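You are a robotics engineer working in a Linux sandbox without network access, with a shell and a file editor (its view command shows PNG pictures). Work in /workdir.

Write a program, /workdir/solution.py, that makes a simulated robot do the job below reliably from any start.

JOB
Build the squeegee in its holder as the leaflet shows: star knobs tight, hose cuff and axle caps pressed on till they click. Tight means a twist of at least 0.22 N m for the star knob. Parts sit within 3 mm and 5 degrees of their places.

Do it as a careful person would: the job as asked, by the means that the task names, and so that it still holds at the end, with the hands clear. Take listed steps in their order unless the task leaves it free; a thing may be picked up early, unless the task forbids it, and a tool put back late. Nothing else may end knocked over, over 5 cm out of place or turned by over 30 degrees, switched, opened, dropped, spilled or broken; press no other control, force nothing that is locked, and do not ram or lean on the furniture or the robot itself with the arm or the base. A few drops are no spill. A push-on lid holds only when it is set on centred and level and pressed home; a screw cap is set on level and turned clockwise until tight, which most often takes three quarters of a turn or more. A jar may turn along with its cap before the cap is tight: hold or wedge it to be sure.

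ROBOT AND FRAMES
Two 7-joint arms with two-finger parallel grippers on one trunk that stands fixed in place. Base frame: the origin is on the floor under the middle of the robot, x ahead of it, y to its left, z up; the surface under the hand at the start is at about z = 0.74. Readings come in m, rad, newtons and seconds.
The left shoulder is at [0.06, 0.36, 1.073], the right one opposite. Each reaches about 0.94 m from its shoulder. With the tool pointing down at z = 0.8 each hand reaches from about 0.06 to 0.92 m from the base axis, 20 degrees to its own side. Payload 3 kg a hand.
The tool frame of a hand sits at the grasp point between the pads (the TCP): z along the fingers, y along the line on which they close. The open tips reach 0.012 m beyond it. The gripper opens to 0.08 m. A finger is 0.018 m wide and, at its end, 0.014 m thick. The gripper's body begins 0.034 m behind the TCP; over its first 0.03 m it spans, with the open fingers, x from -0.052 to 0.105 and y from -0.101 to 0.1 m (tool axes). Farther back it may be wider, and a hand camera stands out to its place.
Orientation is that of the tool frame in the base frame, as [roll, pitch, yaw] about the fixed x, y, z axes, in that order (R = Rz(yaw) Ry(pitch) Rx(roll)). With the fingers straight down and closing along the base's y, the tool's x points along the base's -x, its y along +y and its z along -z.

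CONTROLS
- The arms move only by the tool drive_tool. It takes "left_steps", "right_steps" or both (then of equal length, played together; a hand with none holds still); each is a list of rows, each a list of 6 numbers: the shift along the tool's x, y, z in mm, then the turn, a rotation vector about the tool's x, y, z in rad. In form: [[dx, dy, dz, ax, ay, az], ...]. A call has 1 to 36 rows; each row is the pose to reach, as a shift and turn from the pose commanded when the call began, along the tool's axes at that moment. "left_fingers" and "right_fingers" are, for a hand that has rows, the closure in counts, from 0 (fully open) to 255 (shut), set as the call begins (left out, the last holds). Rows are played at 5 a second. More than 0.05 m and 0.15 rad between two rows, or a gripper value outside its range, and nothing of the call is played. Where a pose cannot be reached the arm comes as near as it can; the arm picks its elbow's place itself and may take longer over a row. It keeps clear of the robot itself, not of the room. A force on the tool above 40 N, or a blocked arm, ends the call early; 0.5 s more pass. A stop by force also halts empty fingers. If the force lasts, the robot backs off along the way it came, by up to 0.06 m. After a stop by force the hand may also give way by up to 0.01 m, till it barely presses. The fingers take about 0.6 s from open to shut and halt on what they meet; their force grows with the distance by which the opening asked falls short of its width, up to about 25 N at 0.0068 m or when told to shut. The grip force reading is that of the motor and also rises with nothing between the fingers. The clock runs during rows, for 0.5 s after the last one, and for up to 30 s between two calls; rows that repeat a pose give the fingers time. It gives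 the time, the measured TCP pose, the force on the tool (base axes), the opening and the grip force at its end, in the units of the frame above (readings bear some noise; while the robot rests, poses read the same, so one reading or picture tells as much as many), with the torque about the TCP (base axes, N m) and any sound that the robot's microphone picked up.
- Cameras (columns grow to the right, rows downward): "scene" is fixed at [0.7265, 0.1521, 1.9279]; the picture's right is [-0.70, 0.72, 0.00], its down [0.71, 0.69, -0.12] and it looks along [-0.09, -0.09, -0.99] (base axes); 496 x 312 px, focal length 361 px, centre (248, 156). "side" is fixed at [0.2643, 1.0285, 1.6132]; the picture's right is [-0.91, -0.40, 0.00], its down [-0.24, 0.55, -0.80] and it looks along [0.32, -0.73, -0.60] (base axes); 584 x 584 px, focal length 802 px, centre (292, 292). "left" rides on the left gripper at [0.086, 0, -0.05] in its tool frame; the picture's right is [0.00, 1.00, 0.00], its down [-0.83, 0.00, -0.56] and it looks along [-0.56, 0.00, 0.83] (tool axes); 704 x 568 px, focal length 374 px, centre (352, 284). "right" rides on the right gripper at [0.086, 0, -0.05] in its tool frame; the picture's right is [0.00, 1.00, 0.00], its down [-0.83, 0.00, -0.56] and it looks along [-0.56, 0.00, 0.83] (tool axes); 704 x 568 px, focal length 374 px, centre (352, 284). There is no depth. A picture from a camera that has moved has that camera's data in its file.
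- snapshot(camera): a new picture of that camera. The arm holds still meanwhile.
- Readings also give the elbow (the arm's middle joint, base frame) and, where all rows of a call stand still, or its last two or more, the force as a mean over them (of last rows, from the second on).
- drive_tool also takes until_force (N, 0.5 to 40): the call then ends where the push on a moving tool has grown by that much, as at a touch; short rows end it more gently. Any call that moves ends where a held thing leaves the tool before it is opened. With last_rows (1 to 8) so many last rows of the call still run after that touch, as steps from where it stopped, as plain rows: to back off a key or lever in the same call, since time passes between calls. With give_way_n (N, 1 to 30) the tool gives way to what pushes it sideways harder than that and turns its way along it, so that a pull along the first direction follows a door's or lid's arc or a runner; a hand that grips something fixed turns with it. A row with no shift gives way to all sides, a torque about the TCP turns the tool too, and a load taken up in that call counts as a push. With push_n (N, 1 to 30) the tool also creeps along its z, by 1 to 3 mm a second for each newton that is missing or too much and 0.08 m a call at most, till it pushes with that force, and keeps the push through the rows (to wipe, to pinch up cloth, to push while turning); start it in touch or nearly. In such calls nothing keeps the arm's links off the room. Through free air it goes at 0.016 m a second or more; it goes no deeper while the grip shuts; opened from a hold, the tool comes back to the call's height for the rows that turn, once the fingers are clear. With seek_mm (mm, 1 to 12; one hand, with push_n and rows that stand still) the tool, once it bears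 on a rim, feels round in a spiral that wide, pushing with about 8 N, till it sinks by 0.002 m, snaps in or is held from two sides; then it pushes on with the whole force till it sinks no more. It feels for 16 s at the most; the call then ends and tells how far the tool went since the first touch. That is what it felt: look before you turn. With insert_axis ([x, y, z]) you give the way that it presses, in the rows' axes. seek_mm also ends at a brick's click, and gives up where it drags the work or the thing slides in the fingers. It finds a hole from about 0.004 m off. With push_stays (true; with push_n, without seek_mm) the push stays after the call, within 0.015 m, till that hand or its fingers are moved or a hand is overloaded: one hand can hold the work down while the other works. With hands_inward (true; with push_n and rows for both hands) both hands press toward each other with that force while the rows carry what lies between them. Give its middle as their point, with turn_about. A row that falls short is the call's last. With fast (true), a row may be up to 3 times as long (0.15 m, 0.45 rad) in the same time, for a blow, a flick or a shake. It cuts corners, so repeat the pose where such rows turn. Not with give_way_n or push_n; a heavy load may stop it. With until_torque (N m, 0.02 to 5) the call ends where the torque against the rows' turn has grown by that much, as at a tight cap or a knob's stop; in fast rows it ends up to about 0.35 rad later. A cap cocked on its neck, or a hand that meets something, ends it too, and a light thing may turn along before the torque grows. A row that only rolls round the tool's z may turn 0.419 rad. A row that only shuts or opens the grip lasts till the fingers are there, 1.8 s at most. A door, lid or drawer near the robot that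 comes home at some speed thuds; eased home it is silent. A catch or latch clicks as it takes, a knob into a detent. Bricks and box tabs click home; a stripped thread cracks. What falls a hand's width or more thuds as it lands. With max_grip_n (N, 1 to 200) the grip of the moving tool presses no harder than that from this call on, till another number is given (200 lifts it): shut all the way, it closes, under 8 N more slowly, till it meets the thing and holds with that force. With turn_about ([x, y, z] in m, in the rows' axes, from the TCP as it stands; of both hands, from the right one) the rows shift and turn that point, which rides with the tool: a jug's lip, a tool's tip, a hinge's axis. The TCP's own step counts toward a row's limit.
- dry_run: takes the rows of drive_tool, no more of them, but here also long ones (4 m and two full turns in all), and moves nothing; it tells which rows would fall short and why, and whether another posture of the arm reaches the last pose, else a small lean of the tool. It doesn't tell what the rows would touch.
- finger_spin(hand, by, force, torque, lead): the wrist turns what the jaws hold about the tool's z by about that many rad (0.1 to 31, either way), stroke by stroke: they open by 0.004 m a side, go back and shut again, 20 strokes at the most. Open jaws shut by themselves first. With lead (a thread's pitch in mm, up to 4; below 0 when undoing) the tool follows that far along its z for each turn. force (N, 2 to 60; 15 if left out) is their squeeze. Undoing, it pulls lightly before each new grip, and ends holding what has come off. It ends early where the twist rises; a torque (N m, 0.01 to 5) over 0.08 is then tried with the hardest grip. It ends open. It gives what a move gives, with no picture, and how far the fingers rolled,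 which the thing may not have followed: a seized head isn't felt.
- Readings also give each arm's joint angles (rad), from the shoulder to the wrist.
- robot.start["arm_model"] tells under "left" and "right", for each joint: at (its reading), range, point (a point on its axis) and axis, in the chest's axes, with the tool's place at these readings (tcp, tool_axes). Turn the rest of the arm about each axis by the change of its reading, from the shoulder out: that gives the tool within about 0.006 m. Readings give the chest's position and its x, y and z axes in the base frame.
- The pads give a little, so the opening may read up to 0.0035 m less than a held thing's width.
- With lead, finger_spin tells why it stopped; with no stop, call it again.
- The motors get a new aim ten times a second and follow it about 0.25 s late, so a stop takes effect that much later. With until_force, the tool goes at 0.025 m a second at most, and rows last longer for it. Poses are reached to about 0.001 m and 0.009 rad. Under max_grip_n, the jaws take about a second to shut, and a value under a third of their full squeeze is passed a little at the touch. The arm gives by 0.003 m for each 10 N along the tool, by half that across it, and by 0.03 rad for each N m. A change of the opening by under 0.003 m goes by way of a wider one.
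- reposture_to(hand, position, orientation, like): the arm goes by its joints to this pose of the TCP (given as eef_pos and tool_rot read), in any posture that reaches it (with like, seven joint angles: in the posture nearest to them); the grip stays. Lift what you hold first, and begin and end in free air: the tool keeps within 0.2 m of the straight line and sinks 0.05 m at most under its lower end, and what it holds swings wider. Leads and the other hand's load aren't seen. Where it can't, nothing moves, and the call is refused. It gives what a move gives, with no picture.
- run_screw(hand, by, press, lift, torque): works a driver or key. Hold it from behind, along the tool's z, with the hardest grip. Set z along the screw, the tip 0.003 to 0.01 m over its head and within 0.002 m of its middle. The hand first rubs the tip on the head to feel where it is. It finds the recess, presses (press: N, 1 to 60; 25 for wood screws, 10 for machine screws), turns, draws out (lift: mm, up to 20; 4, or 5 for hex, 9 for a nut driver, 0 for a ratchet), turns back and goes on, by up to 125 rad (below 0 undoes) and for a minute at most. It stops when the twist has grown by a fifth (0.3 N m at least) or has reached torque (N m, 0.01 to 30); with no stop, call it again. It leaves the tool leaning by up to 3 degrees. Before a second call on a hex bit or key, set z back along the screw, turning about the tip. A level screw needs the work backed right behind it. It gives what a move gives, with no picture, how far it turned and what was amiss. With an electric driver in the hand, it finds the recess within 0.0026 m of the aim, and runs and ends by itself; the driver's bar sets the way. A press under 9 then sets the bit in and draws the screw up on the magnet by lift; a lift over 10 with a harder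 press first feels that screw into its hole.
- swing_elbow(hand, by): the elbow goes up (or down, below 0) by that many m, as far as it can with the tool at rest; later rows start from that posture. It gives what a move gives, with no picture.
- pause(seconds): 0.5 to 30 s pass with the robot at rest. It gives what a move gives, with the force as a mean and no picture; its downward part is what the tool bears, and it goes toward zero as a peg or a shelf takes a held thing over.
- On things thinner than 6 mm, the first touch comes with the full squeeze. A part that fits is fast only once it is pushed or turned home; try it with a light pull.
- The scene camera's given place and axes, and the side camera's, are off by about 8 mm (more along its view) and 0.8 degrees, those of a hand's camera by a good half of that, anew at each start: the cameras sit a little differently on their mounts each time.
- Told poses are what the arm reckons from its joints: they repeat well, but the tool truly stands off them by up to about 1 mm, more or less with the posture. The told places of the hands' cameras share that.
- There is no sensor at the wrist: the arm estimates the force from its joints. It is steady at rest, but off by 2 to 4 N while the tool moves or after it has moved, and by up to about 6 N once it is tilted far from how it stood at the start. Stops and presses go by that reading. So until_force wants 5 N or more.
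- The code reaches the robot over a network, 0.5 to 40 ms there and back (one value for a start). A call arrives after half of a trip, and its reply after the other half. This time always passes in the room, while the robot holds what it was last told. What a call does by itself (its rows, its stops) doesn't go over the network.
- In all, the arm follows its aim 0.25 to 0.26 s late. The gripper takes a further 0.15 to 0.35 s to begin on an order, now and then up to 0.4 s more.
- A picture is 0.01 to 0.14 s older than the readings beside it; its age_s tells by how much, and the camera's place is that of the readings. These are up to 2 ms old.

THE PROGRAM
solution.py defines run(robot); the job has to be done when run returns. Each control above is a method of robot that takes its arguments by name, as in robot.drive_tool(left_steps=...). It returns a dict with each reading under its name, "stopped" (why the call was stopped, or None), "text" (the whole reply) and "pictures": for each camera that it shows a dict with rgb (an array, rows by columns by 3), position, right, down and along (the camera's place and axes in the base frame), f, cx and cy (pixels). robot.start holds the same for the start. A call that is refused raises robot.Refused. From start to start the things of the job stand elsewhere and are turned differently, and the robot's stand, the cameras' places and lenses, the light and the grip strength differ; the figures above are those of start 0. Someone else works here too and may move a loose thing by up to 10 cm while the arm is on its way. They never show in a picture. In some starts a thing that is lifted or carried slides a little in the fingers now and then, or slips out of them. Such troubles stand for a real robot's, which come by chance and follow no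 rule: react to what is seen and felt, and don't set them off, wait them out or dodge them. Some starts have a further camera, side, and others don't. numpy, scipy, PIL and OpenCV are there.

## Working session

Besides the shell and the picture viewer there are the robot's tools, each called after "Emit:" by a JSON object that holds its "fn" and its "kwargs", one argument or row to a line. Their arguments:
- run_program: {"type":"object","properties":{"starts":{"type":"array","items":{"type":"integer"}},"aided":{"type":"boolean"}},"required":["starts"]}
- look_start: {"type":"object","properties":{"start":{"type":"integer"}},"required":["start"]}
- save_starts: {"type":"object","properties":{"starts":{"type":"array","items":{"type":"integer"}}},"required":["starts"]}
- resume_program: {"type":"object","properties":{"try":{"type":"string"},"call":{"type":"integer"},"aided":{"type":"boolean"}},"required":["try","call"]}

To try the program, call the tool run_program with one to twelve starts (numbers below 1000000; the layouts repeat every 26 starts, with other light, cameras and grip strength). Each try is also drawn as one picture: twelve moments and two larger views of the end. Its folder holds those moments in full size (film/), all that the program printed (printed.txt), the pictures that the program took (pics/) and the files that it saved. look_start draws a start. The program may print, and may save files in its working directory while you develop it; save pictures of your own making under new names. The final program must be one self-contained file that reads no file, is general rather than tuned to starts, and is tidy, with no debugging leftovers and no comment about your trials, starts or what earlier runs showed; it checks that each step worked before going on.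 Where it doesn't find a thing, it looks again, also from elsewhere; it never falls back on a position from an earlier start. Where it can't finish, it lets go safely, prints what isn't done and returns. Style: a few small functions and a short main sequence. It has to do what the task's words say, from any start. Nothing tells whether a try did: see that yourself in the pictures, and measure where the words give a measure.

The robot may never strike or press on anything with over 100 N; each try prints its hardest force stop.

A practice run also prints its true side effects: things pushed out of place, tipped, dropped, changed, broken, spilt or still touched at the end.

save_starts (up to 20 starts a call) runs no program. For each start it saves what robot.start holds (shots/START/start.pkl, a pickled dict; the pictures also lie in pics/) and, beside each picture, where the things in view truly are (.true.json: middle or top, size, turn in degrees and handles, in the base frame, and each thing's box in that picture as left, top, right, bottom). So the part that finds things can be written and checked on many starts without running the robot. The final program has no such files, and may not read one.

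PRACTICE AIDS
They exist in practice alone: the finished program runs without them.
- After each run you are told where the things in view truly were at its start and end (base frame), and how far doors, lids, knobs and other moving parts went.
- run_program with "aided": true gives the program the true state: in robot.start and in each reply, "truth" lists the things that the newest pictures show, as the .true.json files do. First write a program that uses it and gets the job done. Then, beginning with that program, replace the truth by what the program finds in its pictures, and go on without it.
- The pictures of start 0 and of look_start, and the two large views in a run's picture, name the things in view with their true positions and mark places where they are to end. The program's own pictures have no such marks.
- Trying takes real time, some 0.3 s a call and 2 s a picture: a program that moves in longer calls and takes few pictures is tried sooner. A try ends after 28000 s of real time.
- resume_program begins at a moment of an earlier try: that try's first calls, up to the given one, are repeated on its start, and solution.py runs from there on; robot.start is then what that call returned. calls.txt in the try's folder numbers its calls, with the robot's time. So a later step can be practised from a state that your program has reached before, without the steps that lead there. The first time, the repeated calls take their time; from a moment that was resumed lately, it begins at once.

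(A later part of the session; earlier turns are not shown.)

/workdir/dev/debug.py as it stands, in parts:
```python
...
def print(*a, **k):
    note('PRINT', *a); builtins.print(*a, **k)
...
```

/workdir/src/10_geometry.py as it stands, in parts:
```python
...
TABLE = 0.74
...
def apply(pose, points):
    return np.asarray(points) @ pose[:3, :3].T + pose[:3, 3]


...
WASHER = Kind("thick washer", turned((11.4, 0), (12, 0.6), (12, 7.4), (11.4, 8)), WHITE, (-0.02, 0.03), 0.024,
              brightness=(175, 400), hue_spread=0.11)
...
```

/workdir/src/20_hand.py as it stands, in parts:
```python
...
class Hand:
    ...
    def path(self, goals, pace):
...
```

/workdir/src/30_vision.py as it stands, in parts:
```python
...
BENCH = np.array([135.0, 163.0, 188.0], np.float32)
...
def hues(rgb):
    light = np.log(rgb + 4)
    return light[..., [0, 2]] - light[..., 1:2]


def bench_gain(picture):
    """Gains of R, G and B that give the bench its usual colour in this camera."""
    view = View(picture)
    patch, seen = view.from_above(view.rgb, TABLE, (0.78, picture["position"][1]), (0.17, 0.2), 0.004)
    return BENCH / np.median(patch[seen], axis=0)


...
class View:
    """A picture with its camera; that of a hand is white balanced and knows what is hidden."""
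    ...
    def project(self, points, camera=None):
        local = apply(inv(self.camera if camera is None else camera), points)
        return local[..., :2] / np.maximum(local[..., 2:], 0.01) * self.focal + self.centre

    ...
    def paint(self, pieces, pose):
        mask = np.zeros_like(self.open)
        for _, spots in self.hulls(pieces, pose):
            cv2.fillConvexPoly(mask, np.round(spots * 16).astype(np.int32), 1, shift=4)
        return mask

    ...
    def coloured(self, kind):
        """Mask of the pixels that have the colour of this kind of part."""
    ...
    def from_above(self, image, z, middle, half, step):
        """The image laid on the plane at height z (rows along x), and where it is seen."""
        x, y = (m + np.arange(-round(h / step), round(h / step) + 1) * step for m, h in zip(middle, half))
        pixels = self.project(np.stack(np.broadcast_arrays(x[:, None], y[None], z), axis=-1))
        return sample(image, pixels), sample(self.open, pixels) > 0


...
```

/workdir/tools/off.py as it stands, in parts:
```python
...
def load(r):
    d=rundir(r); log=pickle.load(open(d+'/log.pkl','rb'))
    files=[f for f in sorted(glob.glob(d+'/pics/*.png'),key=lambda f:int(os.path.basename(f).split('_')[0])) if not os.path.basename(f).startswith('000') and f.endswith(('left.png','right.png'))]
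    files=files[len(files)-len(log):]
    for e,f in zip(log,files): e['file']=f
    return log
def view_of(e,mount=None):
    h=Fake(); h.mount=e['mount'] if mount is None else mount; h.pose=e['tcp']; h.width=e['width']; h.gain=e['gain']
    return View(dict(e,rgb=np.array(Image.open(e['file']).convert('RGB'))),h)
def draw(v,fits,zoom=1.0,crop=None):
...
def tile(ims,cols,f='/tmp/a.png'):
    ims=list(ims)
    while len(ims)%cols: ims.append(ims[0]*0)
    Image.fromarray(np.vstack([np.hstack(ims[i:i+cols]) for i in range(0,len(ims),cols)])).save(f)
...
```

```bash
cd /workdir && cat src/45_plan.py src/48_check.py src/50_arcs.py src/60_round.py src/80_run.py
```

```text
# ---------------------------------------------------------------- choosing a grip

LEANS = np.arange(0.1, 0.81, 0.1)
YAWS = np.arange(-12, 13) * np.pi / 12


def hand_points(opening):
    """Points on the underside of a hand, in the tool frame."""
    a = opening * 500
    slabs = [(-9, 9, a, a + 13.5, z) for z in (12, 3, -6)] + [(-10, 10, a + 8, a + 20, -14), (-10, 10, a + 8, a + 27, -22)]
    slabs += [(-16, 16, 0, 101, -34), (-21, 21, 0, 101, -50), (-30, 30, 0, 101, -66), (-52, -30, 0, 16, -44),
              (72, 105, 0, 20, -47)]
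    return np.array([(x, side * y, z) for x0, x1, y0, y1, z in slabs for side in (-1, 1)
                     for x in np.linspace(x0, x1, 5) for y in np.linspace(y0, y1, int((y1 - y0) / 6) + 2)]) / 1000


def columns(pose, radius, top, half_length=0.0):
    """Upright columns (x, y, radius, top) that cover a round thing or an arc."""
    span = max(half_length - radius, 0)
    y = np.linspace(-span, span, int(span / 0.005) + 1)
    return [(*point[:2], radius, point[2]) for point in apply(pose, np.c_[sag(y), y, top + 0 * y])]


def obstacles(job, hand, but=None):
    body = hand.body
    found = columns(body, 0.032, 0, 0.225) + columns(body, 0.043, -0.042, 0.2)
    for y, radius, top in POSTS:
        found += columns(body @ on_arc(y), radius, top)
    for part in job.loose + [Part(part.kind, body @ part.pose) for part in job.built]:
        kind = part.kind
        if part is not but:
            found += (columns(part.pose, kind.radius, kind.height) if kind in ROUND
                      else columns(part.pose, kind.grip_width / 2, kind.height, 0.17))
    return np.array(found)


def clearance(points, pose, things):
    """The least gap between a hand and the things; passing just over one counts as 4 mm."""
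    points = apply(pose, points)
    things = things[np.linalg.norm(things[:, :2] - pose[:2, 3], axis=1) < 0.17]
    points = points[points[:, 2] < things[:, 3].max(initial=0) + 0.01]
    beside = np.linalg.norm(points[:, None, :2] - things[:, :2], axis=-1) - things[:, 2]
    return np.maximum(beside, points[:, 2:] - things[:, 3] + 0.004).min(initial=0.014)


def round_grip(kind, place, yaw, lean):
    """The tool pose with the middle of the pads on the axis of a part that stands at this place."""
    height = kind.grip_height + 0.009 * (np.cos(lean) + abs(np.sin(lean)))
    return tool(place[:3, 3] + [0, 0, height], yaw, lean) @ shift(z=-0.003)


@dataclass
class Stance:
    cost: float
    pose: np.ndarray = None
    opening: float = 0.0
    drop: float = 0.0


def best_stance(hand, kind, place, things, lean, yaws, options):
    """The best way to have the fingers round a part; options are (play, drop, cost)."""
    best, facing = Stance(np.inf), hand.facing(place[:3, 3])
    poses = [(round_grip(kind, place, facing + yaw, lean), 0.3 * (1 - np.cos(yaw))) for yaw in yaws]
    poses = [(pose, cost) for pose, cost in poses if hand.reaches(pose)]
    for play, drop, extra in options:
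        points = hand_points(kind.grip_width + play)
        for pose, cost in poses:
            if cost + extra < best.cost:
                gap = clearance(points, raised(pose, drop), things)
                cost += extra + 150 * max(0.0045 - gap, 0) + 600 * max(0.002 - gap, 0)
                if cost < best.cost:
                    best = Stance(cost, raised(pose, drop), kind.grip_width + play, drop)
    return best


def pick_stance(hand, part, things, lean):
    yaws = YAWS
    if part.kind is KNOB:
        yaws = heading(part.pose) - np.pi / 2 - hand.facing(part.pose[:3, 3]) + np.arange(10) * np.pi / 5
    return best_stance(hand, part.kind, part.pose, things, lean, yaws, [(0.016, 0, 0), (0.008, 0, 0.3)])


def put_stance(hand, kind, place, things, lean):
    drops, yaws = (0,) if kind in (KNOB, CUFF, CAP) else (0, 0.004, 0.008, 0.012), YAWS
    if kind is KNOB and place[2, 3] > TABLE:
        facing = hand.facing(place[:3, 3])
        yaws = [yaw for yaw in np.arange(0, 1.3, 0.05) if hand.reaches(round_grip(kind, place, facing + yaw - STROKE, lean))]
    return best_stance(hand, kind, place, things, lean, yaws, [(0.006, drop, 60 * drop) for drop in drops])


def plan_carry(job, part, place_for):
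    """The hand and the lean with which a part is best carried, and what that costs."""
    plans = []
    for hand in job.hands:
        things = obstacles(job, hand, part)
        for lean in LEANS:
            cost = lean + pick_stance(hand, part, things, lean).cost
            if cost < min((plan[0] for plan in plans), default=np.inf):
                plans.append((cost + put_stance(hand, part.kind, place_for(hand), things, lean).cost, hand, lean))
    return min(plans, key=lambda plan: plan[0], default=(np.inf, None, None))


def free_place(job, but=None):
    """The emptiest place on the bench that both hands reach."""
    things = obstacles(job, job.hands[0], but)
    places = [shift(x, y, TABLE) for x in np.arange(0.61, 0.69, 0.02) for y in np.arange(-0.1, 0.11, 0.02)]
    return max(places, key=lambda place: np.min(np.linalg.norm(things[:, :2] - place[:2, 3], axis=1) - things[:, 2]))


# ---------------------------------------------------------------- checking

def in_fingers(hand, view, kind, held, spread):
    """Measures how a part sits in the fingers; one that has slid is not used as it is."""
    part = measure(view, kind, hand.pose @ held, spread, hand.pose)
    slip = untwist(inv(hand.pose) @ part.pose @ inv(held))
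    if part.score < 0.1 or np.linalg.norm(slip[:3]) > 0.0028 or np.linalg.norm(slip[3:]) > 0.045:
        raise Setback(f"the {kind.name} has slid in the fingers")
    view.hide(kind.pieces, part.pose)
    return inv(hand.pose) @ part.pose


def on_body(view, hand, kind, seat, spread):
    """Measures a part at its seat, leaving out the post that stands up through it."""
    for y, radius, top in POSTS:
        rim = seat[2, 3] + kind.height
        if kind in ROUND and kind not in (KNOB, CAP) and abs(y - seat[1, 3]) < 0.01 and rim < top:
            view.hide([np.vstack([ring(radius, rim), ring(radius, top + 0.008 * (y == 0))])], hand.body @ on_arc(y), 2)
    return measure(view, replace(kind, pieces=SHOWING[kind]) if kind in SHOWING else kind, hand.body @ seat, spread)


def is_seated(hand, kind, seat):
    spread = (0.001, 0.001, 0.005, 0.02, 0.02, 0.2) if kind in ROUND else (0.001, 0.002, 0.02, 0.1, 0.02, 0.004)
    part = on_body(hand.look(), hand, kind, seat, spread)
    off = untwist(inv(hand.body @ seat) @ part.pose)
    return part.score > 0.25 and off[2] < 0.0035 and abs(off[3]) < (0.08 if kind in ROUND else 0.03)


def leave_seated(hand, kind, seat, play):
    """Lets go and looks; a part that is not home is taken up again."""
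    pose, source = hand.aim, hand.source
    hand.let_go(play)
    if not is_seated(hand, kind, seat):
        hand.feel(pose)
        hand.take(kind, kind.squeeze)
        hand.source = source
        raise Setback(f"the {kind.name} did not go home")


# ---------------------------------------------------------------- the strips and the cover

OVER_NECK = NECK_TOP + 0.012


def arc_grip(hand, y, z, depth, lean=0.0, roll=0.0):
    """The tool's pose in an arc's frame, closing across it with the camera toward its end."""
    y *= hand.side
    return (on_arc(y, z) @ turn(z=-np.arcsin(y / ARC)) @ turn(y=-roll)
            @ tool((0, 0, 0), -hand.side * np.pi / 2, lean) @ shift(z=-depth))


def pick_arc(job, hand, part, grip, opening, squeeze=200):
    """Looks at a long part from close by and grips it. Returns how it is held."""
    hand.travel(within_reach(hand, part.pose @ arc_grip(hand, 0.098, part.kind.height + 0.07, 0)), width=0.08)
    part = measure(job.look_at_bench(hand), part.kind, part.pose)
    if part.score < 0.35:
        raise Setback(f"the {part.kind.name} is not where it was")
    hand.go(raised(part.pose @ grip, 0.07), raised(part.pose @ grip, 0.025), width=opening)
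    if hand.feel(part.pose @ grip):
        raise Setback(f"the fingers struck the {part.kind.name}")
    hand.take(part.kind, squeeze)
    return inv(hand.pose) @ part.pose


def fit_strip(job, kind, seat):
    """Lowers a strip into its slot, one end first. A far slot needs a slanting grip."""
    hand = job.beside_body()
    grip, short, squeeze = arc_grip(hand, 0.098, 0.0445, 0.008), 0.001, 200
    if not hand.reaches(hand.body @ seat @ grip):
        grip, short, squeeze = arc_grip(hand, 0.098, 0.0445, 0.0092, roll=0.7), 0.016, 12
    held = pick_arc(job, hand, find_arc(job, hand, kind), grip, 0.03, squeeze)
    nose_down = turn(x=-0.03 * hand.side)
    hand.travel(raised(hand.body @ seat @ nose_down @ inv(held), 0.052), height=TRAVEL - 0.024, pace=0.03)
    view = hand.look()
    held = in_fingers(hand, view, kind, held, (0.005, 0.0004, 0.003, 0.04, 0.05, 0.008))
    body, support = fit(view, None, hand.body, (0.001, 0.001, 0.0003, 0, 0, 0.004), reaches=(4, 2), edges=slot_edges)
    goal = (body if support > 0.35 else hand.body) @ seat
    hand.trim(raised(goal @ nose_down @ inv(held), 0.048))
    goal = goal @ inv(held)
    hand.feel(raised(hand.aim, -0.018), raised(goal, 0.02), raised(goal, short), pace=0.003)
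    if hand.pose[2, 3] > goal[2, 3] + 0.028:
        raise Setback(f"the {kind.name} did not enter its slot")
    leave_seated(hand, kind, seat, 0.008)


def draw_cover(hand, cover):
    """Draws the cover clear of the body with one finger in its middle hole."""
    pose = tool(cover.pose[:3, 3] + [0, 0, 0.0045], 0, -0.2, hand.side * 0.12) @ shift(0, hand.side * 0.0468, -0.012)
    hand.travel(raised(pose, 0.02), width=0.08)
    if not hand.feel(pose):
        hand.feel(shift(hand.body[0, 3] - 0.155 - cover.pose[0, 3]) @ pose, force=15, pace=0.005)
    hand.go(raised(hand.aim, 0.03), settle=0)


def fit_cover(job, kind, seat):
    """Lowers the cover over the neck. Over a far body it is held tilted and slides the last bit."""
    hand = job.beside_body()
    cover = find_arc(job, hand, kind)
    if cover.pose[0, 3] > hand.body[0, 3] - 0.138:
        draw_cover(hand, cover)
        cover = find_arc(job, hand, kind)
    if cover.pose[0, 3] > hand.body[0, 3] - 0.138:
        raise Setback("the cover lies too near the body")
    grips = [arc_grip(hand, 0, 0.0005 + 0.009 * (np.cos(lean) - np.sin(lean)), 0.003, lean)
             for lean in (0, -0.12, -0.24, -0.35)]
    ways = [(raised(hand.body @ seat, 0 if tilt < 0.07 else 0.025) @ turn(y=-tilt), grip)
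            for tilt in np.arange(0, 0.6, 0.02) for grip in grips]
    goal, grip = next((way for way in ways if hand.reaches(way[0] @ way[1])), ways[-1])
    held = pick_arc(job, hand, cover, grip, 0.075)
    hand.travel(at_height(goal, TABLE + PLATE + OVER_NECK) @ inv(held), height=TRAVEL - 0.03, pace=0.03)
    held = in_fingers(hand, hand.look(), kind, held, (0.0005, 0.0004, 0.001, 0.03, 0.1, 0.008))
    hand.trim(at_height(goal, TABLE + PLATE + NECK_TOP + 0.006) @ inv(held))
    hand.feel(goal @ inv(held), pace=0.002)
    if (hand.pose @ held)[2, 3] > goal[2, 3] + 0.005:
        raise Setback("the cover did not go over the studs")
    leave_seated(hand, kind, seat, 0.015)


# ---------------------------------------------------------------- the round parts

def pick_round(job, part, place_for):
    """Looks at a round part from close by and grips it.

    Returns the hand, how it holds the part, and its stance at the place where the part is to go.
    """
    kind = part.kind
    cost, hand, lean = plan_carry(job, part, place_for)
    job.loose.remove(part)
    job.missed = part.pose[:2, 3]
    if cost == np.inf:
        raise Setback(f"a {kind.name} is out of reach")
    stance = pick_stance(hand, part, obstacles(job, hand), lean)
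    job.use(hand).travel(raised(stance.pose, 0.045), width=stance.opening)
    part = measure(job.look_at_bench(hand), kind, part.pose)
    part.pose = at_height(part.pose, TABLE)
    stance = pick_stance(hand, part, obstacles(job, hand), lean)
    if part.score < 0.3 or stance.pose is None:
        raise Setback(f"a {kind.name} is not where it was")
    hand.trim(raised(stance.pose, kind.height - kind.grip_height + 0.004), width=stance.opening)
    if hand.feel(stance.pose) and hand.pose[2, 3] > stance.pose[2, 3] + 0.003:
        raise Setback(f"the fingers struck something by the {kind.name}")
    hand.take(kind, kind.squeeze)
    held = inv(hand.pose) @ part.pose
    return hand, shift(y=-held[1, 3]) @ held, put_stance(hand, kind, place_for(hand), obstacles(job, hand), lean)


def hand_over(job, part):
    """Moves a part to the middle of the bench, where both hands reach it."""
    place = free_place(job, part)
    hand, held, stance = pick_round(job, part, lambda hand: place)
    hand.travel(raised(stance.pose, 0.01), pace=0.035)
    hand.feel(raised(stance.pose, -0.001), pace=0.002)
    part.pose = at_height(hand.pose @ held, TABLE)
    hand.let_go()
    job.loose.append(part)


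def post_place(job, hand, view, kind, seat):
    """Where a seat is, corrected by the part that is already on its post."""
    for part in job.built:
        if part.kind is GUIDES.get(kind) and abs(part.pose[1, 3] - seat[1, 3]) < 0.01:
            seen = on_body(view, hand, part.kind, part.pose, (0.002, 0.002, 0.0005, 0, 0, 0))
            if seen.score > 0.4:
                return at_height(seen.pose, (hand.body @ seat)[2, 3])
    return hand.body @ seat


def bring(job, kind, seat):
    """Fetches a part and holds it just over its post. Returns the hand, the grip and the stance."""
    part = find_round(job, kind)
    if plan_carry(job, part, lambda hand: hand.body @ seat)[0] > 2.5:
        hand_over(job, part)
    hand, held, stance = pick_round(job, part, lambda hand: hand.body @ seat)
    place, things = hand.body @ seat, obstacles(job, hand)
    rise = things[np.linalg.norm(things[:, :2] - place[:2, 3], axis=1) < 0.002, 3].max() - place[2, 3]
    back = -kind.radius * stance.pose[:2, 0] * (kind in GUIDES)
    hand.travel(shift(*back, max(rise + 0.012, OVER_NECK - seat[2, 3]) - stance.drop) @ stance.pose, pace=0.035)
    view = hand.look()
    held = in_fingers(hand, view, kind, held, (0.002, 0.0006, 0.002, 0.005, 0.02, 0.02))
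    place = raised(post_place(job, hand, view, kind, seat), stance.drop)
    stance.pose = shift(*(place[:3, 3] - (stance.pose @ held)[:3, 3])) @ stance.pose
    hand.trim(raised(stance.pose, rise + 0.003 - stance.drop))
    return hand, held, stance


def lower(hand, kind, goal, slack):
    """Lowers the held part to within the slack of its goal, feeling for the hole where it bears."""
    for _ in range(3):
        hand.feel(at_height(hand.aim, goal[2, 3]), pace=0.002)
        if hand.pose[2, 3] < goal[2, 3] + slack or hand.clicked:
            return
        if not hand.seek():
            break
    raise Setback(f"the {kind.name} did not go on")


def fit_loose(job, kind, seat):
    """Sets on a part that only has to rest on its seat."""
    hand, _, stance = bring(job, kind, seat)
    lower(hand, kind, stance.pose, 0.0025)
    leave_seated(hand, kind, seat, 0.006)


def fit_snap(job, kind, seat):
    """Sets a part on and presses, harder each time, till it clicks."""
    hand, _, stance = bring(job, kind, seat)
    lower(hand, kind, stance.pose, 0.007)
    for force in (12, 20, 28, 34):
        if not hand.clicked:
            hand.feel(raised(hand.aim, -0.018), force=force, pace=0.0015)
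    if not hand.clicked:
        raise Setback(f"the {kind.name} did not click")
    hand.let_go()


def screw_down(hand, axis):
    """Turns the held knob stroke by stroke till a fresh grip can't turn it. Returns whether so."""
    start, floor = raised(hand.aim, -0.001), hand.aim[2, 3] - 0.0075

    def swung(angles):
        return [axis @ turn(z=-angle) @ inv(axis) @ at_height(start, max(floor, start[2, 3] - angle * LEAD))
                for angle in angles]

    for _ in range(50):
        tight = hand.play(swung([0, 0, *np.linspace(0, STROKE, 10)]), 0, until_torque=TIGHT)
        angle = -untwist(hand.aim @ inv(start))[5]
        if tight and angle < 0.2 and start[2, 3] < floor + 0.002:
            return True
        start = at_height(start, max(floor, start[2, 3] - angle * LEAD))
        hand.play([hand.aim] * 2 + swung(np.linspace(angle, 0, 4)[1:]), 0.045, fast=True)
    return False


def fit_knob(job, kind, seat):
    hand, held, stance = bring(job, kind, seat)
    hand.feel(raised(stance.pose, 0.003), pace=0.002)
    if not screw_down(hand, shift(*(hand.pose @ held)[:3, 3])):
        hand.grip(0)
        raise Setback("a star knob did not tighten")
    leave_seated(hand, kind, seat, 0.01)


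# ---------------------------------------------------------------- the job

STEPS = [(fit_strip, PLAIN, shift(-SLOT_OFFSET, 0, -0.04)),
         (fit_strip, NOTCHED, shift(SLOT_OFFSET, 0, -0.04)),
         (fit_cover, COVER, shift(z=0.009)),
         *((fit_loose, WASHER, on_arc(y, 0.018)) for y in STUDS),
         *((fit_knob, KNOB, on_arc(y, 0.026)) for y in STUDS),
         (fit_loose, GRID, shift(z=0.037)),
         (fit_loose, SEAL, shift(z=0.018)),
         (fit_snap, CUFF, shift(z=0.026)),
         *((fit_loose, BUSH, on_arc(y, 0.0)) for y in AXLES),
         *((fit_loose, WHEEL, on_arc(y, 0.0025)) for y in AXLES),
         *((fit_snap, CAP, on_arc(y, 0.021)) for y in AXLES)]


def put_back(hand):
    """Sets what the hand still holds down where it came from, and lifts the hand clear."""
    if hand.source is not None and hand.width > 0.003:
        hand.feel(raised(hand.aim, 0.01), force=30)
        if not hand.feel(at_height(hand.aim, max(hand.aim[2, 3], TRAVEL - 0.03)), force=15):
            hand.travel(raised(hand.source, 0.02), pace=0.03)
            hand.feel(raised(hand.source, -0.002), pace=0.002)
    hand.let_go()


def recover(job):
    """Frees the hands and looks again where the part in work was last seen."""
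    for hand in job.hands:
        try:
            if hand.source is not None or hand.aim[2, 3] < TRAVEL:
                put_back(hand)
        except Setback:
            hand.let_go()
    if job.missed is not None:
        scan(job, job.hands[int(job.missed[1] < 0)], *job.missed, 0.28)


def attempt(job, step, *details, tries=6):
    """Does one step, beginning it afresh after a setback. Returns whether it worked."""
    for _ in range(tries):
        job.missed = None
        try:
            step(job, *details)
            return True
        except Setback as setback:
            print(f"Setback: {setback}.")
        with suppress(Setback):
            recover(job)
    return False


def build(job):
    for step, kind, seat in STEPS[len(job.built):]:
        if not attempt(job, step, kind, seat):
            return
        job.built.append(Part(kind, seat))


def run(robot):
    job = Job(robot)
    if attempt(job, survey):
        build(job)
    for hand in job.hands:
        with suppress(Setback):
            hand.park()
    left = [kind.name for _, kind, _ in STEPS[len(job.built):]]
    print("Not done: " + ", ".join(left) if left else "The squeegee is built.")
```

```bash
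cd /workdir && cat dev/debug.py build.sh res.sh tools/tr.sh tools/off.py; ls runs; ls runs/019_start1 | head -30
```

```text
# ======== dev hooks
import pickle, time, traceback, os, builtins
np.set_printoptions(precision=4, suppress=True, linewidth=200)
LOG = []; EVENTS = []; VERBOSE = [False]; HANDS = {}
def note(*a):
    t = HANDS['left'].readings['t'] if HANDS else 0
    line = f"[{t:.0f} c{CALLS[0]} v{len(LOG)-1} {time.time() - T0:.0f}] " + ' '.join(str(x) for x in a); EVENTS.append(line)
    with open('trace.txt', 'a') as f: f.write(line + '\n')
CALLS = [0]; T0 = time.time()
def mm(p): return np.round(untwist(p) * 1000, 1).tolist()
_init = Hand.__init__
def _i(self, robot, name, readings):
    _init(self, robot, name, readings); HANDS[name] = self
Hand.__init__ = _i
def _look(self):
    CALLS[0] += 1
    pic = self.robot.snapshot(camera=self.name)["pictures"][self.name]
    v = View(pic, self); v.index = len(LOG)
    import inspect
    LOG.append(dict({k: x for k, x in pic.items() if k != 'rgb'}, jpg=cv2.imencode('.png', pic['rgb'])[1] if SAVE_PICS else None, cam=self.name, tcp=self.pose, width=self.width, gain=self.gain, mount=self.mount, body=self.body, fits=[], tag=inspect.stack()[1].function, t=self.readings['t']))
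    return v
SAVE_PICS = False
Hand.look = _look
_fit = fit
def fit(view, kind, pose, *a, **k):
    r = _fit(view, kind, pose, *a, **k)
    if hasattr(view, 'index'):
        LOG[view.index]['fits'].append((kind.name if kind else 'body', pose, r[0], r[1]))
        if kind is None: note('  fit', kind.name if kind else 'body', 'sup %.2f' % r[1], 'at', np.round(r[0][:3, 3], 4).tolist(), 'moved', mm(inv(pose) @ r[0]))
    return r
_play = Hand.play
def _p(self, poses, width=None, **o):
    CALLS[0] += 1
    import inspect
    try: e = _play(self, poses, width, **dict(o))
    except Setback as x: note('REFUSED', x); raise
    r = self.readings
    extra = ' | '.join(l for l in r['text'].split('\n') if not l.startswith(('t:', 'left_', 'right_', 'chest', 'left j', 'right j')))
    who = '>'.join(f.function for f in inspect.stack()[1:3][::-1])
    o = {k: v for k, v in o.items() if k != 'insert_axis'}
    note(self.name[0], who, len(poses), 'w>%.4f' % width if width is not None else '', o or '', 'p', self.read('eef_pos').tolist(), 'miss', np.round(np.r_[self.pose[:3, 3] - poses[-1][:3, 3], untwist(self.pose @ inv(poses[-1]))[3:]] * 1000, 1).tolist(), 'F', self.read('ft_force').tolist(), 'T', self.read('ft_torque').tolist(), 'w', self.width, float(self.read('grip_force')), extra)
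    return e
Hand.play = _p
_measure = measure
def measure(view, kind, *a, **k):
    n = len(LOG[view.index]['fits']) if hasattr(view, 'index') else 0
    p = _measure(view, kind, *a, **k)
    if hasattr(view, 'index'):
        LOG[view.index]['fits'][n:] = [(kind.name, a[0], p.pose, p.score)]
    return p
def dump():
    pickle.dump(LOG, open('log.pkl', 'wb'))
_run = run
def print(*a, **k):
    note('PRINT', *a); builtins.print(*a, **k)
def run(robot):
    t0 = time.time()
    try: _run(robot)
    except Exception: 
        note(traceback.format_exc()); builtins.print(traceback.format_exc()[-400:])
    dump(); print('real s', round(time.time() - t0), 'cpu', round(time.process_time()))
ALL_KINDS = {k.name: k for k in (PLAIN, NOTCHED, COVER) + ROUND}
def mark(job, name):
    """saves the state so that a resumed try can go on from here"""
    st = dict(hands=[{k: v for k, v in h.__dict__.items() if k not in ('robot', 'readings')} for h in job.hands],
              loose=[(p.kind.name, p.pose, p.score) for p in job.loose], built=[(p.kind.name, p.pose, p.score) for p in job.built],
              readings={k: v for k, v in job.hands[0].readings.items() if k not in ('pictures', 'truth')}, calls=CALLS[0])
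    pickle.dump(st, open(f'state_{CALLS[0]}.pkl', 'wb')); note('MARK', name, CALLS[0]); dump()
def restore(robot, path):
    import base64; st = pickle.loads(base64.b64decode(path)); job = Job.__new__(Job); job.hands = []
    for d in st['hands']:
        h = Hand.__new__(Hand); h.__dict__.update(d); h.robot = robot; h.readings = st['readings']; h.readings.update({k: v for k, v in robot.start.items() if k in h.readings}); h.aim = h.pose if distance(h.aim, h.pose) > 0.0015 else h.aim; job.hands.append(h); HANDS[h.name] = h
    job.missed = None
    for h in job.hands: h.__dict__.setdefault('source', None); h.__dict__.setdefault('clicked', False)
    job.loose, job.built = ([Part(ALL_KINDS[n], p, s) for n, p, s in st[k]] for k in ('loose', 'built')); CALLS[0] = st['calls']
    return job
def truth_near(hand, place, r=0.03):
    CALLS[0] += 1
    t = hand.robot.snapshot(camera=hand.name).get('truth') or []
    if isinstance(t, dict): t = t.get('things', t)
    try: return [(x['name'], x['centre'], x.get('yaw'), x.get('tilt'), x.get('foot_top_z')) for x in t if 'centre' in x and np.hypot(x['centre'][0] - place[0, 3], x['centre'][1] - place[1, 3]) < r]
    except Exception: return str(t)[:400]
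START = os.getcwd().split('start')[-1]
_attempt = attempt
SKIP = []; TRUST = []
def attempt(job, step, *a, **k):
    name = a[0].name if a else 'survey'
    if a and a[0] in SKIP: return True
    note('STEP', len(job.built), name)
    if a: mark(job, f'before {len(job.built)} {name}')
    r = _attempt(job, step, *a, **k)
    if not a: note('LOOSE', len(job.loose), [(p.kind.name.split()[-1], *np.round(p.pose[:2, 3] * 1000).astype(int).tolist(), round(float(p.score), 2)) for p in job.loose])
    return r
_in_fingers = in_fingers
def in_fingers(hand, view, kind, held, spread):
    try: return _in_fingers(hand, view, kind, held, spread)
    finally:
        _, _, p, sc = LOG[view.index]['fits'][-1]; note('HELD', kind.name, round(float(sc), 2), mm(inv(hand.pose) @ p @ inv(held)))
_on_body = on_body
def on_body(view, hand, kind, seat, spread):
    p = _on_body(view, hand, kind, seat, spread); note('ONBODY', LOG[view.index]['tag'], kind.name, round(float(p.score), 2), mm(inv(hand.body @ seat) @ p.pose)); return p
_is_seated = is_seated
def is_seated(hand, kind, seat):
    r = _is_seated(hand, kind, seat)
    if not r: note('NOT SEATED', kind.name)
    return r or kind in TRUST
_plan_carry = plan_carry
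def plan_carry(job, part, place_for):
    r = _plan_carry(job, part, place_for); note('PLAN', part.kind.name, np.round(part.pose[:2, 3], 3), round(r[0], 2), r[1] and r[1].name, r[2] and round(r[2], 2)); return r
#!/bin/bash
# build.sh final | build.sh [before-hooks file] ; DEV='python line' is appended after the hooks
cd /workdir
if [ "$1" = final ]; then cat src/*.py > solution.py
else cat src/*.py "$@" dev/debug.py > solution.py; echo "$DEV" >> solution.py; fi
python3 -m py_compile solution.py
#!/bin/bash
# res.sh RUNDIR CALL 'code' : builds a solution that goes on from a mark
cd /workdir
python3 - "$1" "$2" "$3" <<'P'
import sys,pickle,base64
run,call,code=sys.argv[1:]
open('/tmp/r.py','w').write('\n\ndef run(robot):\n    job = restore(robot, "%s")\n'%base64.b64encode(open(f'runs/{run}/state_{call}.pkl','rb').read()).decode()+''.join('    '+l+'\n' for l in code.split('\n')))
P
./build.sh /tmp/r.py
#!/bin/bash
# tools/tr.sh RUNDIR [from-call] : compact trace
d=$(ls -d /workdir/runs/$(printf %03d $1 2>/dev/null)_* 2>/dev/null | head -1); [ -d /workdir/runs/$1 ] && d=/workdir/runs/$1
awk -v a=${2:-0} -v b=${3:-99999} '{c=substr($2,2)+0; if ($1 !~ /^\[/ || (c>=a && c<=b)) print}' $d/trace.txt | sed -e 's/np.float64//g' -e 's/, /,/g' | cut -c1-${W:-260}
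"""offline access to the program's code and to the views of a run"""
import glob,pickle,sys,os,json
from PIL import Image
exec(''.join(open(f).read() for f in sorted(glob.glob('/workdir/src/*.py'))))
np.set_printoptions(precision=4,suppress=True,linewidth=200)
KINDS={k.name:k for k in (PLAIN,NOTCHED,COVER)+ROUND}
def mm(p): return np.round(untwist(p)*1000,1).tolist()
class Fake: pass
def rundir(r):
    r=str(r)
    return r if os.path.isdir(r) and '/' in r else sorted(glob.glob(f'/workdir/runs/{int(r):03d}_*'))[0]
def load(r):
    d=rundir(r); log=pickle.load(open(d+'/log.pkl','rb'))
    files=[f for f in sorted(glob.glob(d+'/pics/*.png'),key=lambda f:int(os.path.basename(f).split('_')[0])) if not os.path.basename(f).startswith('000') and f.endswith(('left.png','right.png'))]
    files=files[len(files)-len(log):]
    for e,f in zip(log,files): e['file']=f
    return log
def view_of(e,mount=None):
    h=Fake(); h.mount=e['mount'] if mount is None else mount; h.pose=e['tcp']; h.width=e['width']; h.gain=e['gain']
    return View(dict(e,rgb=np.array(Image.open(e['file']).convert('RGB'))),h)
def draw(v,fits,zoom=1.0,crop=None):
    im=np.clip(v.rgb,0,255).astype(np.uint8)
    M=np.array([[zoom,0,0],[0,zoom,0]],float); size=(int(704*zoom),int(568*zoom))
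    if crop is not None: M[:,2]=crop[2]/2-zoom*np.array(crop[:2]); size=(crop[2],crop[2])
    im=cv2.warpAffine(im,M,size,flags=cv2.INTER_CUBIC) if zoom>=1 or crop is not None else cv2.resize(im,size,interpolation=cv2.INTER_AREA)
    for name,pose in fits:
        k=KINDS.get(name); p,n=(outline if k else slot_edges)(v,k,pose); uv=v.project(apply(pose,p)); uv=uv[v.shows(uv)]
        for q in np.round(uv@M[:,:2].T+M[:,2]).astype(int):
            if 0<=q[0]<size[0]-1 and 0<=q[1]<size[1]-1: im[q[1]:q[1]+1+(zoom>=.7),q[0]:q[0]+1+(zoom>=.7)]=(255,0,255) if k else (0,255,0)
    return im
def tile(ims,cols,f='/tmp/a.png'):
    ims=list(ims)
    while len(ims)%cols: ims.append(ims[0]*0)
    Image.fromarray(np.vstack([np.hstack(ims[i:i+cols]) for i in range(0,len(ims),cols)])).save(f)
if __name__=='__main__':
    log=load(sys.argv[1]); cols=int(sys.argv[2]); zoom=float(sys.argv[3]); idx=[]
    for a in sys.argv[4:]: idx+=list(range(*map(int,a.split(':')))) if ':' in a else [int(a)]
    ims=[]
    for i in idx or range(len(log)):
        if i>=len(log): break
        e=log[i]; v=view_of(e); last={}
        for n,_,p,s in e['fits']: last[n]=p
        crop=None
        if zoom>1.5:
            ps=[(n,p) for n,p in last.items() if n!='body']
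            crop=(*(v.project(apply(ps[-1][1],[0,0,KINDS[ps[-1][0]].height/2])) if ps else (352,400)),int(os.environ.get('SZ',360)))
        im=draw(v,last.items(),zoom,crop); cv2.putText(im,f"{i} {e['tag']}",(4,16),0,0.5,(255,0,255),2); ims.append(im)
    tile(ims,cols)
003_start0
004_start0
005_start0
006_start0
007_start0
007_start13
008_start0
009_start0
009_start13
010_start0
010_start13
011_start13
012_start13
013_start13
014_start13
015_start13
016_start13
017_start13
018_start1
018_start2
018_start3
018_start4
018_start5
018_start6
018_start7
018_start8
019_start0
019_start1
019_start12
019_start2
019_start3
019_start8
calls.txt
film
film.png
log.pkl
pics
printed.txt
solution.py
state_29.pkl
state_45.pkl
state_75.pkl
state_98.pkl
trace.txt
```

```bash
cd /workdir && for s in 1 2 8 12; do echo == $s; grep -E "HELD thick|not where|LOOSE" runs/019_start$s/trace.txt | cut -c1-220 | head -8; done
```

```text
== 1
[68 c29 v11 120] LOOSE 17 [('grid', 830, -428, 0.57), ('cuff', 780, -533, 0.86), ('washer', 674, -483, 0.79), ('cap', 742, -407, 0.76), ('knob', 638, -312, 0.74), ('knob', 724, -305, 0.69), ('wheel', 669, -399, 0.68), ('
[223 c107 v29 419] HELD thick washer 0.03 [0.2, 0.2, -0.2, -0.2, -1.5, -0.8]
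[254 c123 v32 493] HELD thick washer 0.1 [0.3, 0.2, -0.6, -0.1, -6.1, 0.0]
[284 c139 v35 559] HELD thick washer 0.02 [0.3, 0.1, -0.6, -0.1, -3.5, -0.2]
[314 c155 v38 615] HELD thick washer 0.1 [0.7, 0.3, -0.3, -0.1, -2.4, -0.4]
[344 c171 v41 666] HELD thick washer 0.07 [0.7, 0.1, -0.3, -0.2, 0.2, 0.1]
[374 c186 v44 717] HELD thick washer 0.02 [0.4, 0.0, -0.1, -0.3, -3.3, -0.6]
== 2
[68 c29 v11 119] LOOSE 15 [('washer', 809, -175, 0.9), ('knob', 766, -230, 0.73), ('cap', 782, -374, 0.74), ('wheel', 638, -324, 0.68), ('knob', 571, -276, 0.68), ('grid', 856, -302, 0.56), ('washer', 755, -158, 0.89), (
[229 c109 v30 429] HELD thick washer 0.07 [0.7, -0.2, -1.3, 0.3, -6.0, 1.0]
[258 c125 v33 486] HELD thick washer 0.03 [0.9, -0.1, -1.3, 0.1, -10.3, 0.6]
[288 c141 v36 542] HELD thick washer 0.06 [1.2, -0.3, -1.3, -0.0, -10.7, -0.2]
[317 c157 v39 591] HELD thick washer 0.02 [2.8, -0.3, -2.3, 0.5, -19.4, 0.6]
[347 c173 v42 638] HELD thick washer 0.04 [2.1, 0.4, -1.4, 0.1, -15.7, 0.8]
[376 c189 v45 684] HELD thick washer 0.05 [0.9, -0.1, -1.4, 0.3, -9.5, 0.1]
== 8
[68 c29 v11 111] LOOSE 17 [('knob', 835, -462, 0.74), ('cuff', 649, -491, 0.93), ('washer', 828, -524, 0.91), ('grid', 735, -273, 0.77), ('knob', 689, -372, 0.64), ('cap', 893, -226, 0.61), ('wheel', 662, -296, 0.53), ('
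[222 c107 v29 396] HELD thick washer 0.01 [0.8, -0.0, -0.8, -0.1, -7.6, -0.6]
[248 c123 v32 447] HELD thick washer 0.0 [0.0, 0.0, -0.0, -0.0, 0.0, 0.0]
[276 c139 v35 502] HELD thick washer 0.0 [1.3, -0.0, -1.3, 0.1, -8.9, 0.5]
[303 c155 v38 550] HELD thick washer 0.0 [1.3, -0.1, -1.2, 0.1, -10.9, -0.2]
[330 c171 v41 595] HELD thick washer 0.0 [0.8, -0.1, -1.2, 0.2, -8.8, 0.8]
[356 c186 v44 632] HELD thick washer 0.0 [1.5, -0.1, -1.0, 0.2, -9.8, 0.2]
== 12
[69 c29 v11 122] LOOSE 14 [('washer', 706, -518, 0.79), ('cuff', 658, -249, 0.75), ('washer', 657, -407, 0.74), ('cap', 837, -164, 0.72), ('knob', 761, -196, 0.63), ('wheel', 881, -455, 0.58), ('knob', 855, -296, 0.57), 
[180 c85 v26 326] PRINT Setback: the clamp cover is not where it was.
[241 c115 v34 430] PRINT Setback: the clamp cover is not where it was.
[301 c146 v40 545] PRINT Setback: a thick washer is not where it was.
[376 c183 v46 661] HELD thick washer 0.28 [1.1, 0.2, -1.1, -0.2, -1.7, 0.0]
[417 c203 v52 736] PRINT Setback: a thick washer is not where it was.
[455 c221 v58 793] PRINT Setback: a thick washer is not where it was.
[547 c268 v71 922] HELD thick washer 0.01 [0.7, 0.1, -1.3, -0.0, -2.1, 0.3]
```

View /workdir/start0/pics/000_side.png

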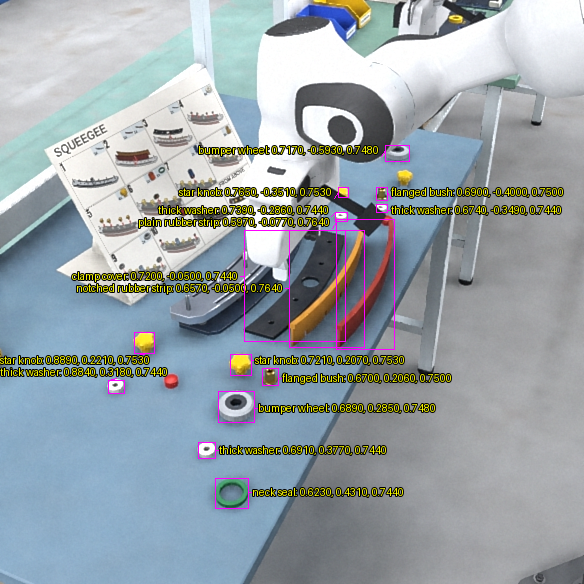

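```bash
cd /workdir && cat > /tmp/w.py <<'E'
import sys; sys.path.insert(0,'/workdir/tools')
from off import *
ims=[]
for r,i in (('019_start1',29),('019_start2',30),('019_start8',29),('019_start12',71),('019_start12',40),('019_start12',52)):
    log=load('/workdir/runs/'+r); e=log[i]; v=view_of(e)
    n,g,p,s=[f for f in e['fits'] if f[0]!='body'][-1]
    c=v.project(apply(p,[0,0,0.004]))
    im=draw(v,[(n,p)],2.0,(*c,360)); 
    m=v.coloured(WASHER); M=np.array([[2,0,180-2*c[0]],[0,2,180-2*c[1]]],float)
    mk=cv2.warpAffine(m*255,M,(360,360))
    sh=v.paint(WASHER.pieces,p)&v.open
    px=v.rgb[sh>0]; print(r,i,e['tag'],round(s,2),'n',len(px),np.percentile(px.mean(1),[10,50,90]).round(),np.percentile(hues(px),[10,50,90],axis=0).round(2).tolist(), 'gain',e['gain'].round(2))
    ims+= [im, np.dstack([mk]*3)]
tile(ims,4)
E
python3 /tmp/w.py
```

```text
019_start1 29 bring 0.03 n 5077 [ 97. 144. 169.] [[-0.05, -0.01], [-0.03, 0.01], [-0.02, 0.03]] gain [0.94 0.92 0.91]
019_start2 30 bring 0.07 n 5084 [ 82. 144. 172.] [[-0.07, -0.01], [-0.03, -0.0], [-0.02, 0.02]] gain [1.2  1.15 1.14]
019_start8 29 bring 0.01 n 5714 [ 79. 134. 164.] [[-0.07, -0.0], [-0.03, 0.01], [-0.02, 0.03]] gain [0.91 0.93 0.97]
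019_start12 71 bring 0.01 n 7306 [ 86. 129. 160.] [[-0.12, 0.09], [-0.1, 0.1], [-0.09, 0.11]] gain [0.97 1.08 1.23]
019_start12 40 look_at_bench 0.06 n 3859 [ 98. 232. 234.] [[-0.15, 0.1], [-0.1, 0.13], [-0.09, 0.14]] gain [0.97 1.08 1.23]
019_start12 52 look_at_bench 0.2 n 3877 [102. 242. 246.] [[-0.15, 0.1], [-0.1, 0.12], [-0.09, 0.14]] gain [0.97 1.08 1.23]
```

View /tmp/a.png

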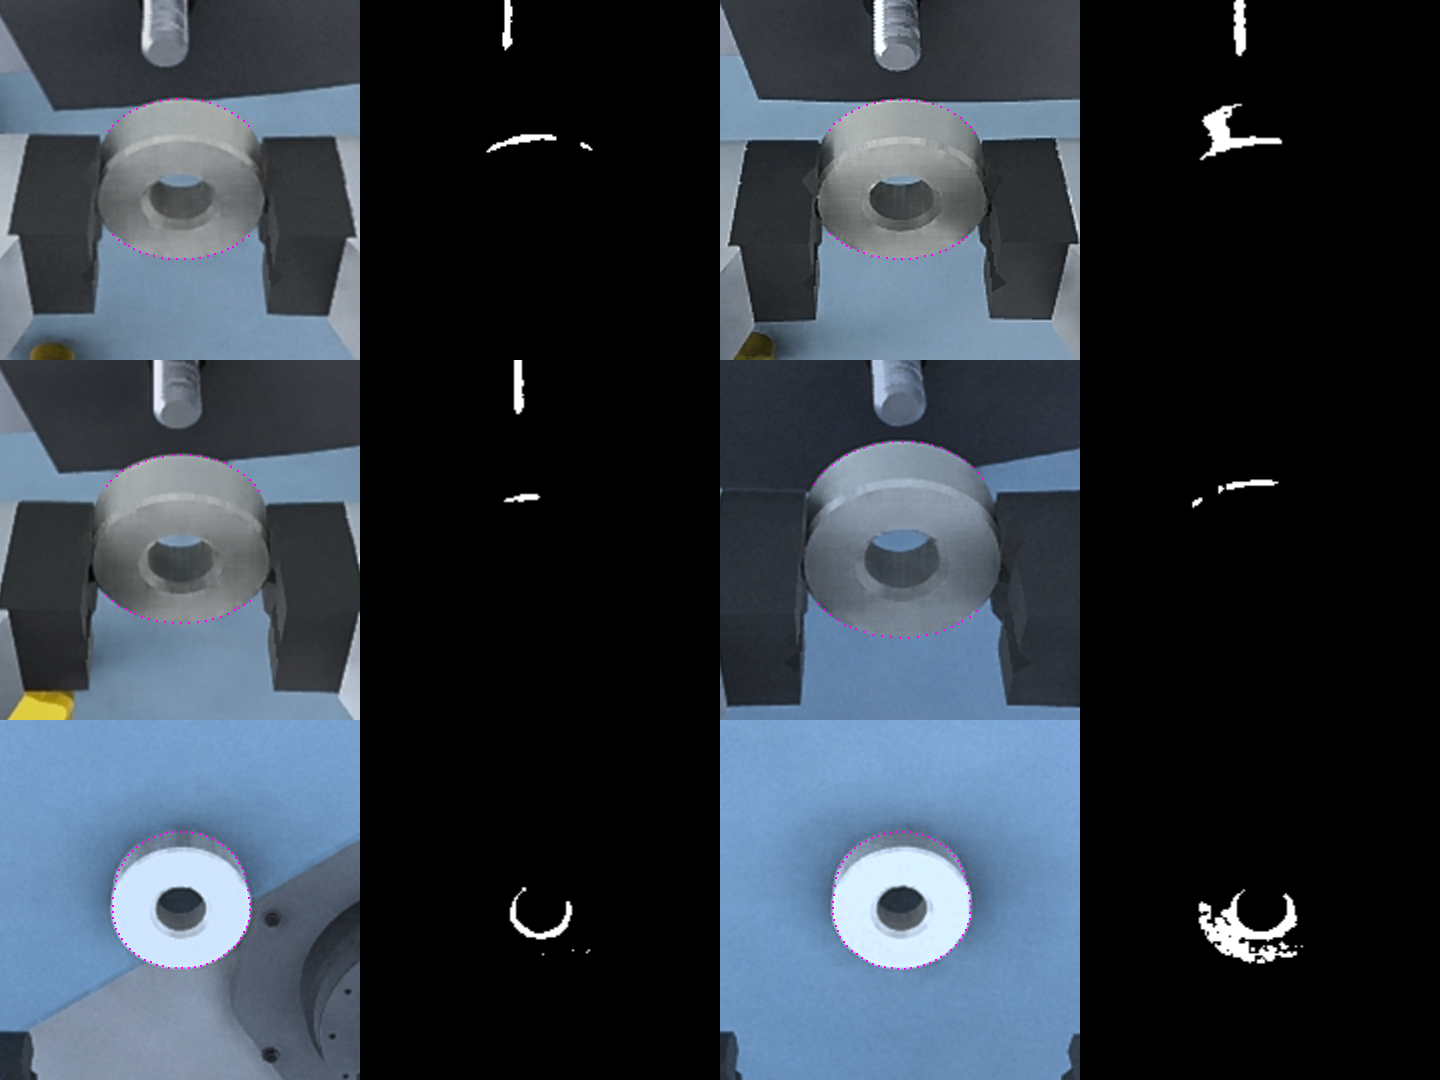

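```bash
cd /workdir && cat > /tmp/w.py <<'E'
import sys; sys.path.insert(0,'/workdir/tools')
from off import *
ims=[]
def mode_gain(picture):
    view = View(picture)
    patch, seen = view.from_above(cv2.blur(view.rgb,(5,5)), TABLE, (0.74, picture["position"][1]), (0.18, 0.3), 0.006)
    colours = patch[seen]; hue = hues(colours) @ [1, 1j]
    votes = (abs(hue[:, None] - hue[::7]) < 0.03).sum(axis=0)
    near = abs(hue - hue[::7][np.argmax(votes)]) < 0.04
    return BENCH / np.percentile(colours[near], 65, axis=0), near.mean()
for s in range(26):
    st=pickle.load(open(f'/workdir/shots/{s}/start.pkl','rb'))
    for c in ('left','right'):
        p=st['pictures'][c]; g=bench_gain(p); g2,f=mode_gain(p)
        d=np.log(g/g2); d=d-d[1]
        if abs(d).max()>0.015 or f<0.5: print(s,c,g.round(2),g2.round(2),round(f,2)); ims.append(cv2.resize(np.clip(p['rgb']*g2,0,255).astype(np.uint8),(352,284)))
tile(ims[:12],4)
E
python3 /tmp/w.py
```

```text
0 right [0.87 0.9  0.93] [0.85 0.86 0.88] 0.67
1 right [0.94 0.97 1.01] [0.9  0.92 0.94] 0.6
2 right [0.79 0.84 0.91] [0.77 0.8  0.85] 0.63
3 left [1.12 1.14 1.25] [1.03 1.03 1.09] 0.52
4 left [0.81 0.85 0.87] [0.79 0.82 0.82] 0.59
4 right [0.94 1.02 1.08] [0.89 0.91 0.93] 0.48
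5 left [1.   1.06 1.13] [0.95 0.97 0.99] 0.48
5 right [1.1  1.16 1.22] [1.06 1.1  1.12] 0.5
6 right [0.88 0.89 0.93] [0.85 0.84 0.87] 0.64
7 left [0.9  0.92 0.96] [0.88 0.89 0.9 ] 0.56
7 right [1.04 1.05 1.1 ] [0.99 0.99 1.03] 0.61
9 right [1.   1.03 1.12] [0.94 0.96 1.02] 0.67
10 left [1.26 1.02 0.97] [1.18 0.95 0.89] 0.65
11 left [0.93 0.99 1.13] [0.89 0.92 1.03] 0.6
12 left [0.97 1.08 1.23] [0.9  0.92 0.95] 0.49
12 right [0.93 0.96 1.03] [0.87 0.88 0.92] 0.52
13 left [1.01 1.03 1.12] [0.93 0.9  0.92] 0.46
13 right [0.93 0.96 0.99] [0.88 0.88 0.89] 0.55
14 right [0.94 0.98 1.  ] [0.88 0.9  0.91] 0.63
15 left [0.97 1.04 1.15] [0.93 0.99 1.07] 0.61
16 right [0.9 0.9 0.9] [0.86 0.83 0.81] 0.59
17 left [1.1  1.54 1.98] [0.91 1.   1.08] 0.41
18 left [0.85 0.9  0.97] [0.83 0.87 0.91] 0.64
18 right [0.9  0.96 1.05] [0.86 0.89 0.93] 0.59
19 left [1.04 1.08 1.21] [0.94 0.94 1.  ] 0.47
19 right [0.96 1.01 1.09] [0.9  0.91 0.97] 0.53
21 left [0.79 0.82 0.88] [0.77 0.78 0.82] 0.61
21 right [0.85 0.93 1.01] [0.82 0.86 0.91] 0.53
22 left [0.91 0.95 1.04] [0.85 0.87 0.92] 0.51
23 left [1.15 1.18 1.26] [1.12 1.14 1.19] 0.64
24 left [1.25 1.67 1.96] [0.98 1.   1.04] 0.41
25 left [0.98 1.06 1.14] [0.93 0.96 0.99] 0.53
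25 right [0.96 1.01 1.06] [0.92 0.94 0.97] 0.62
```

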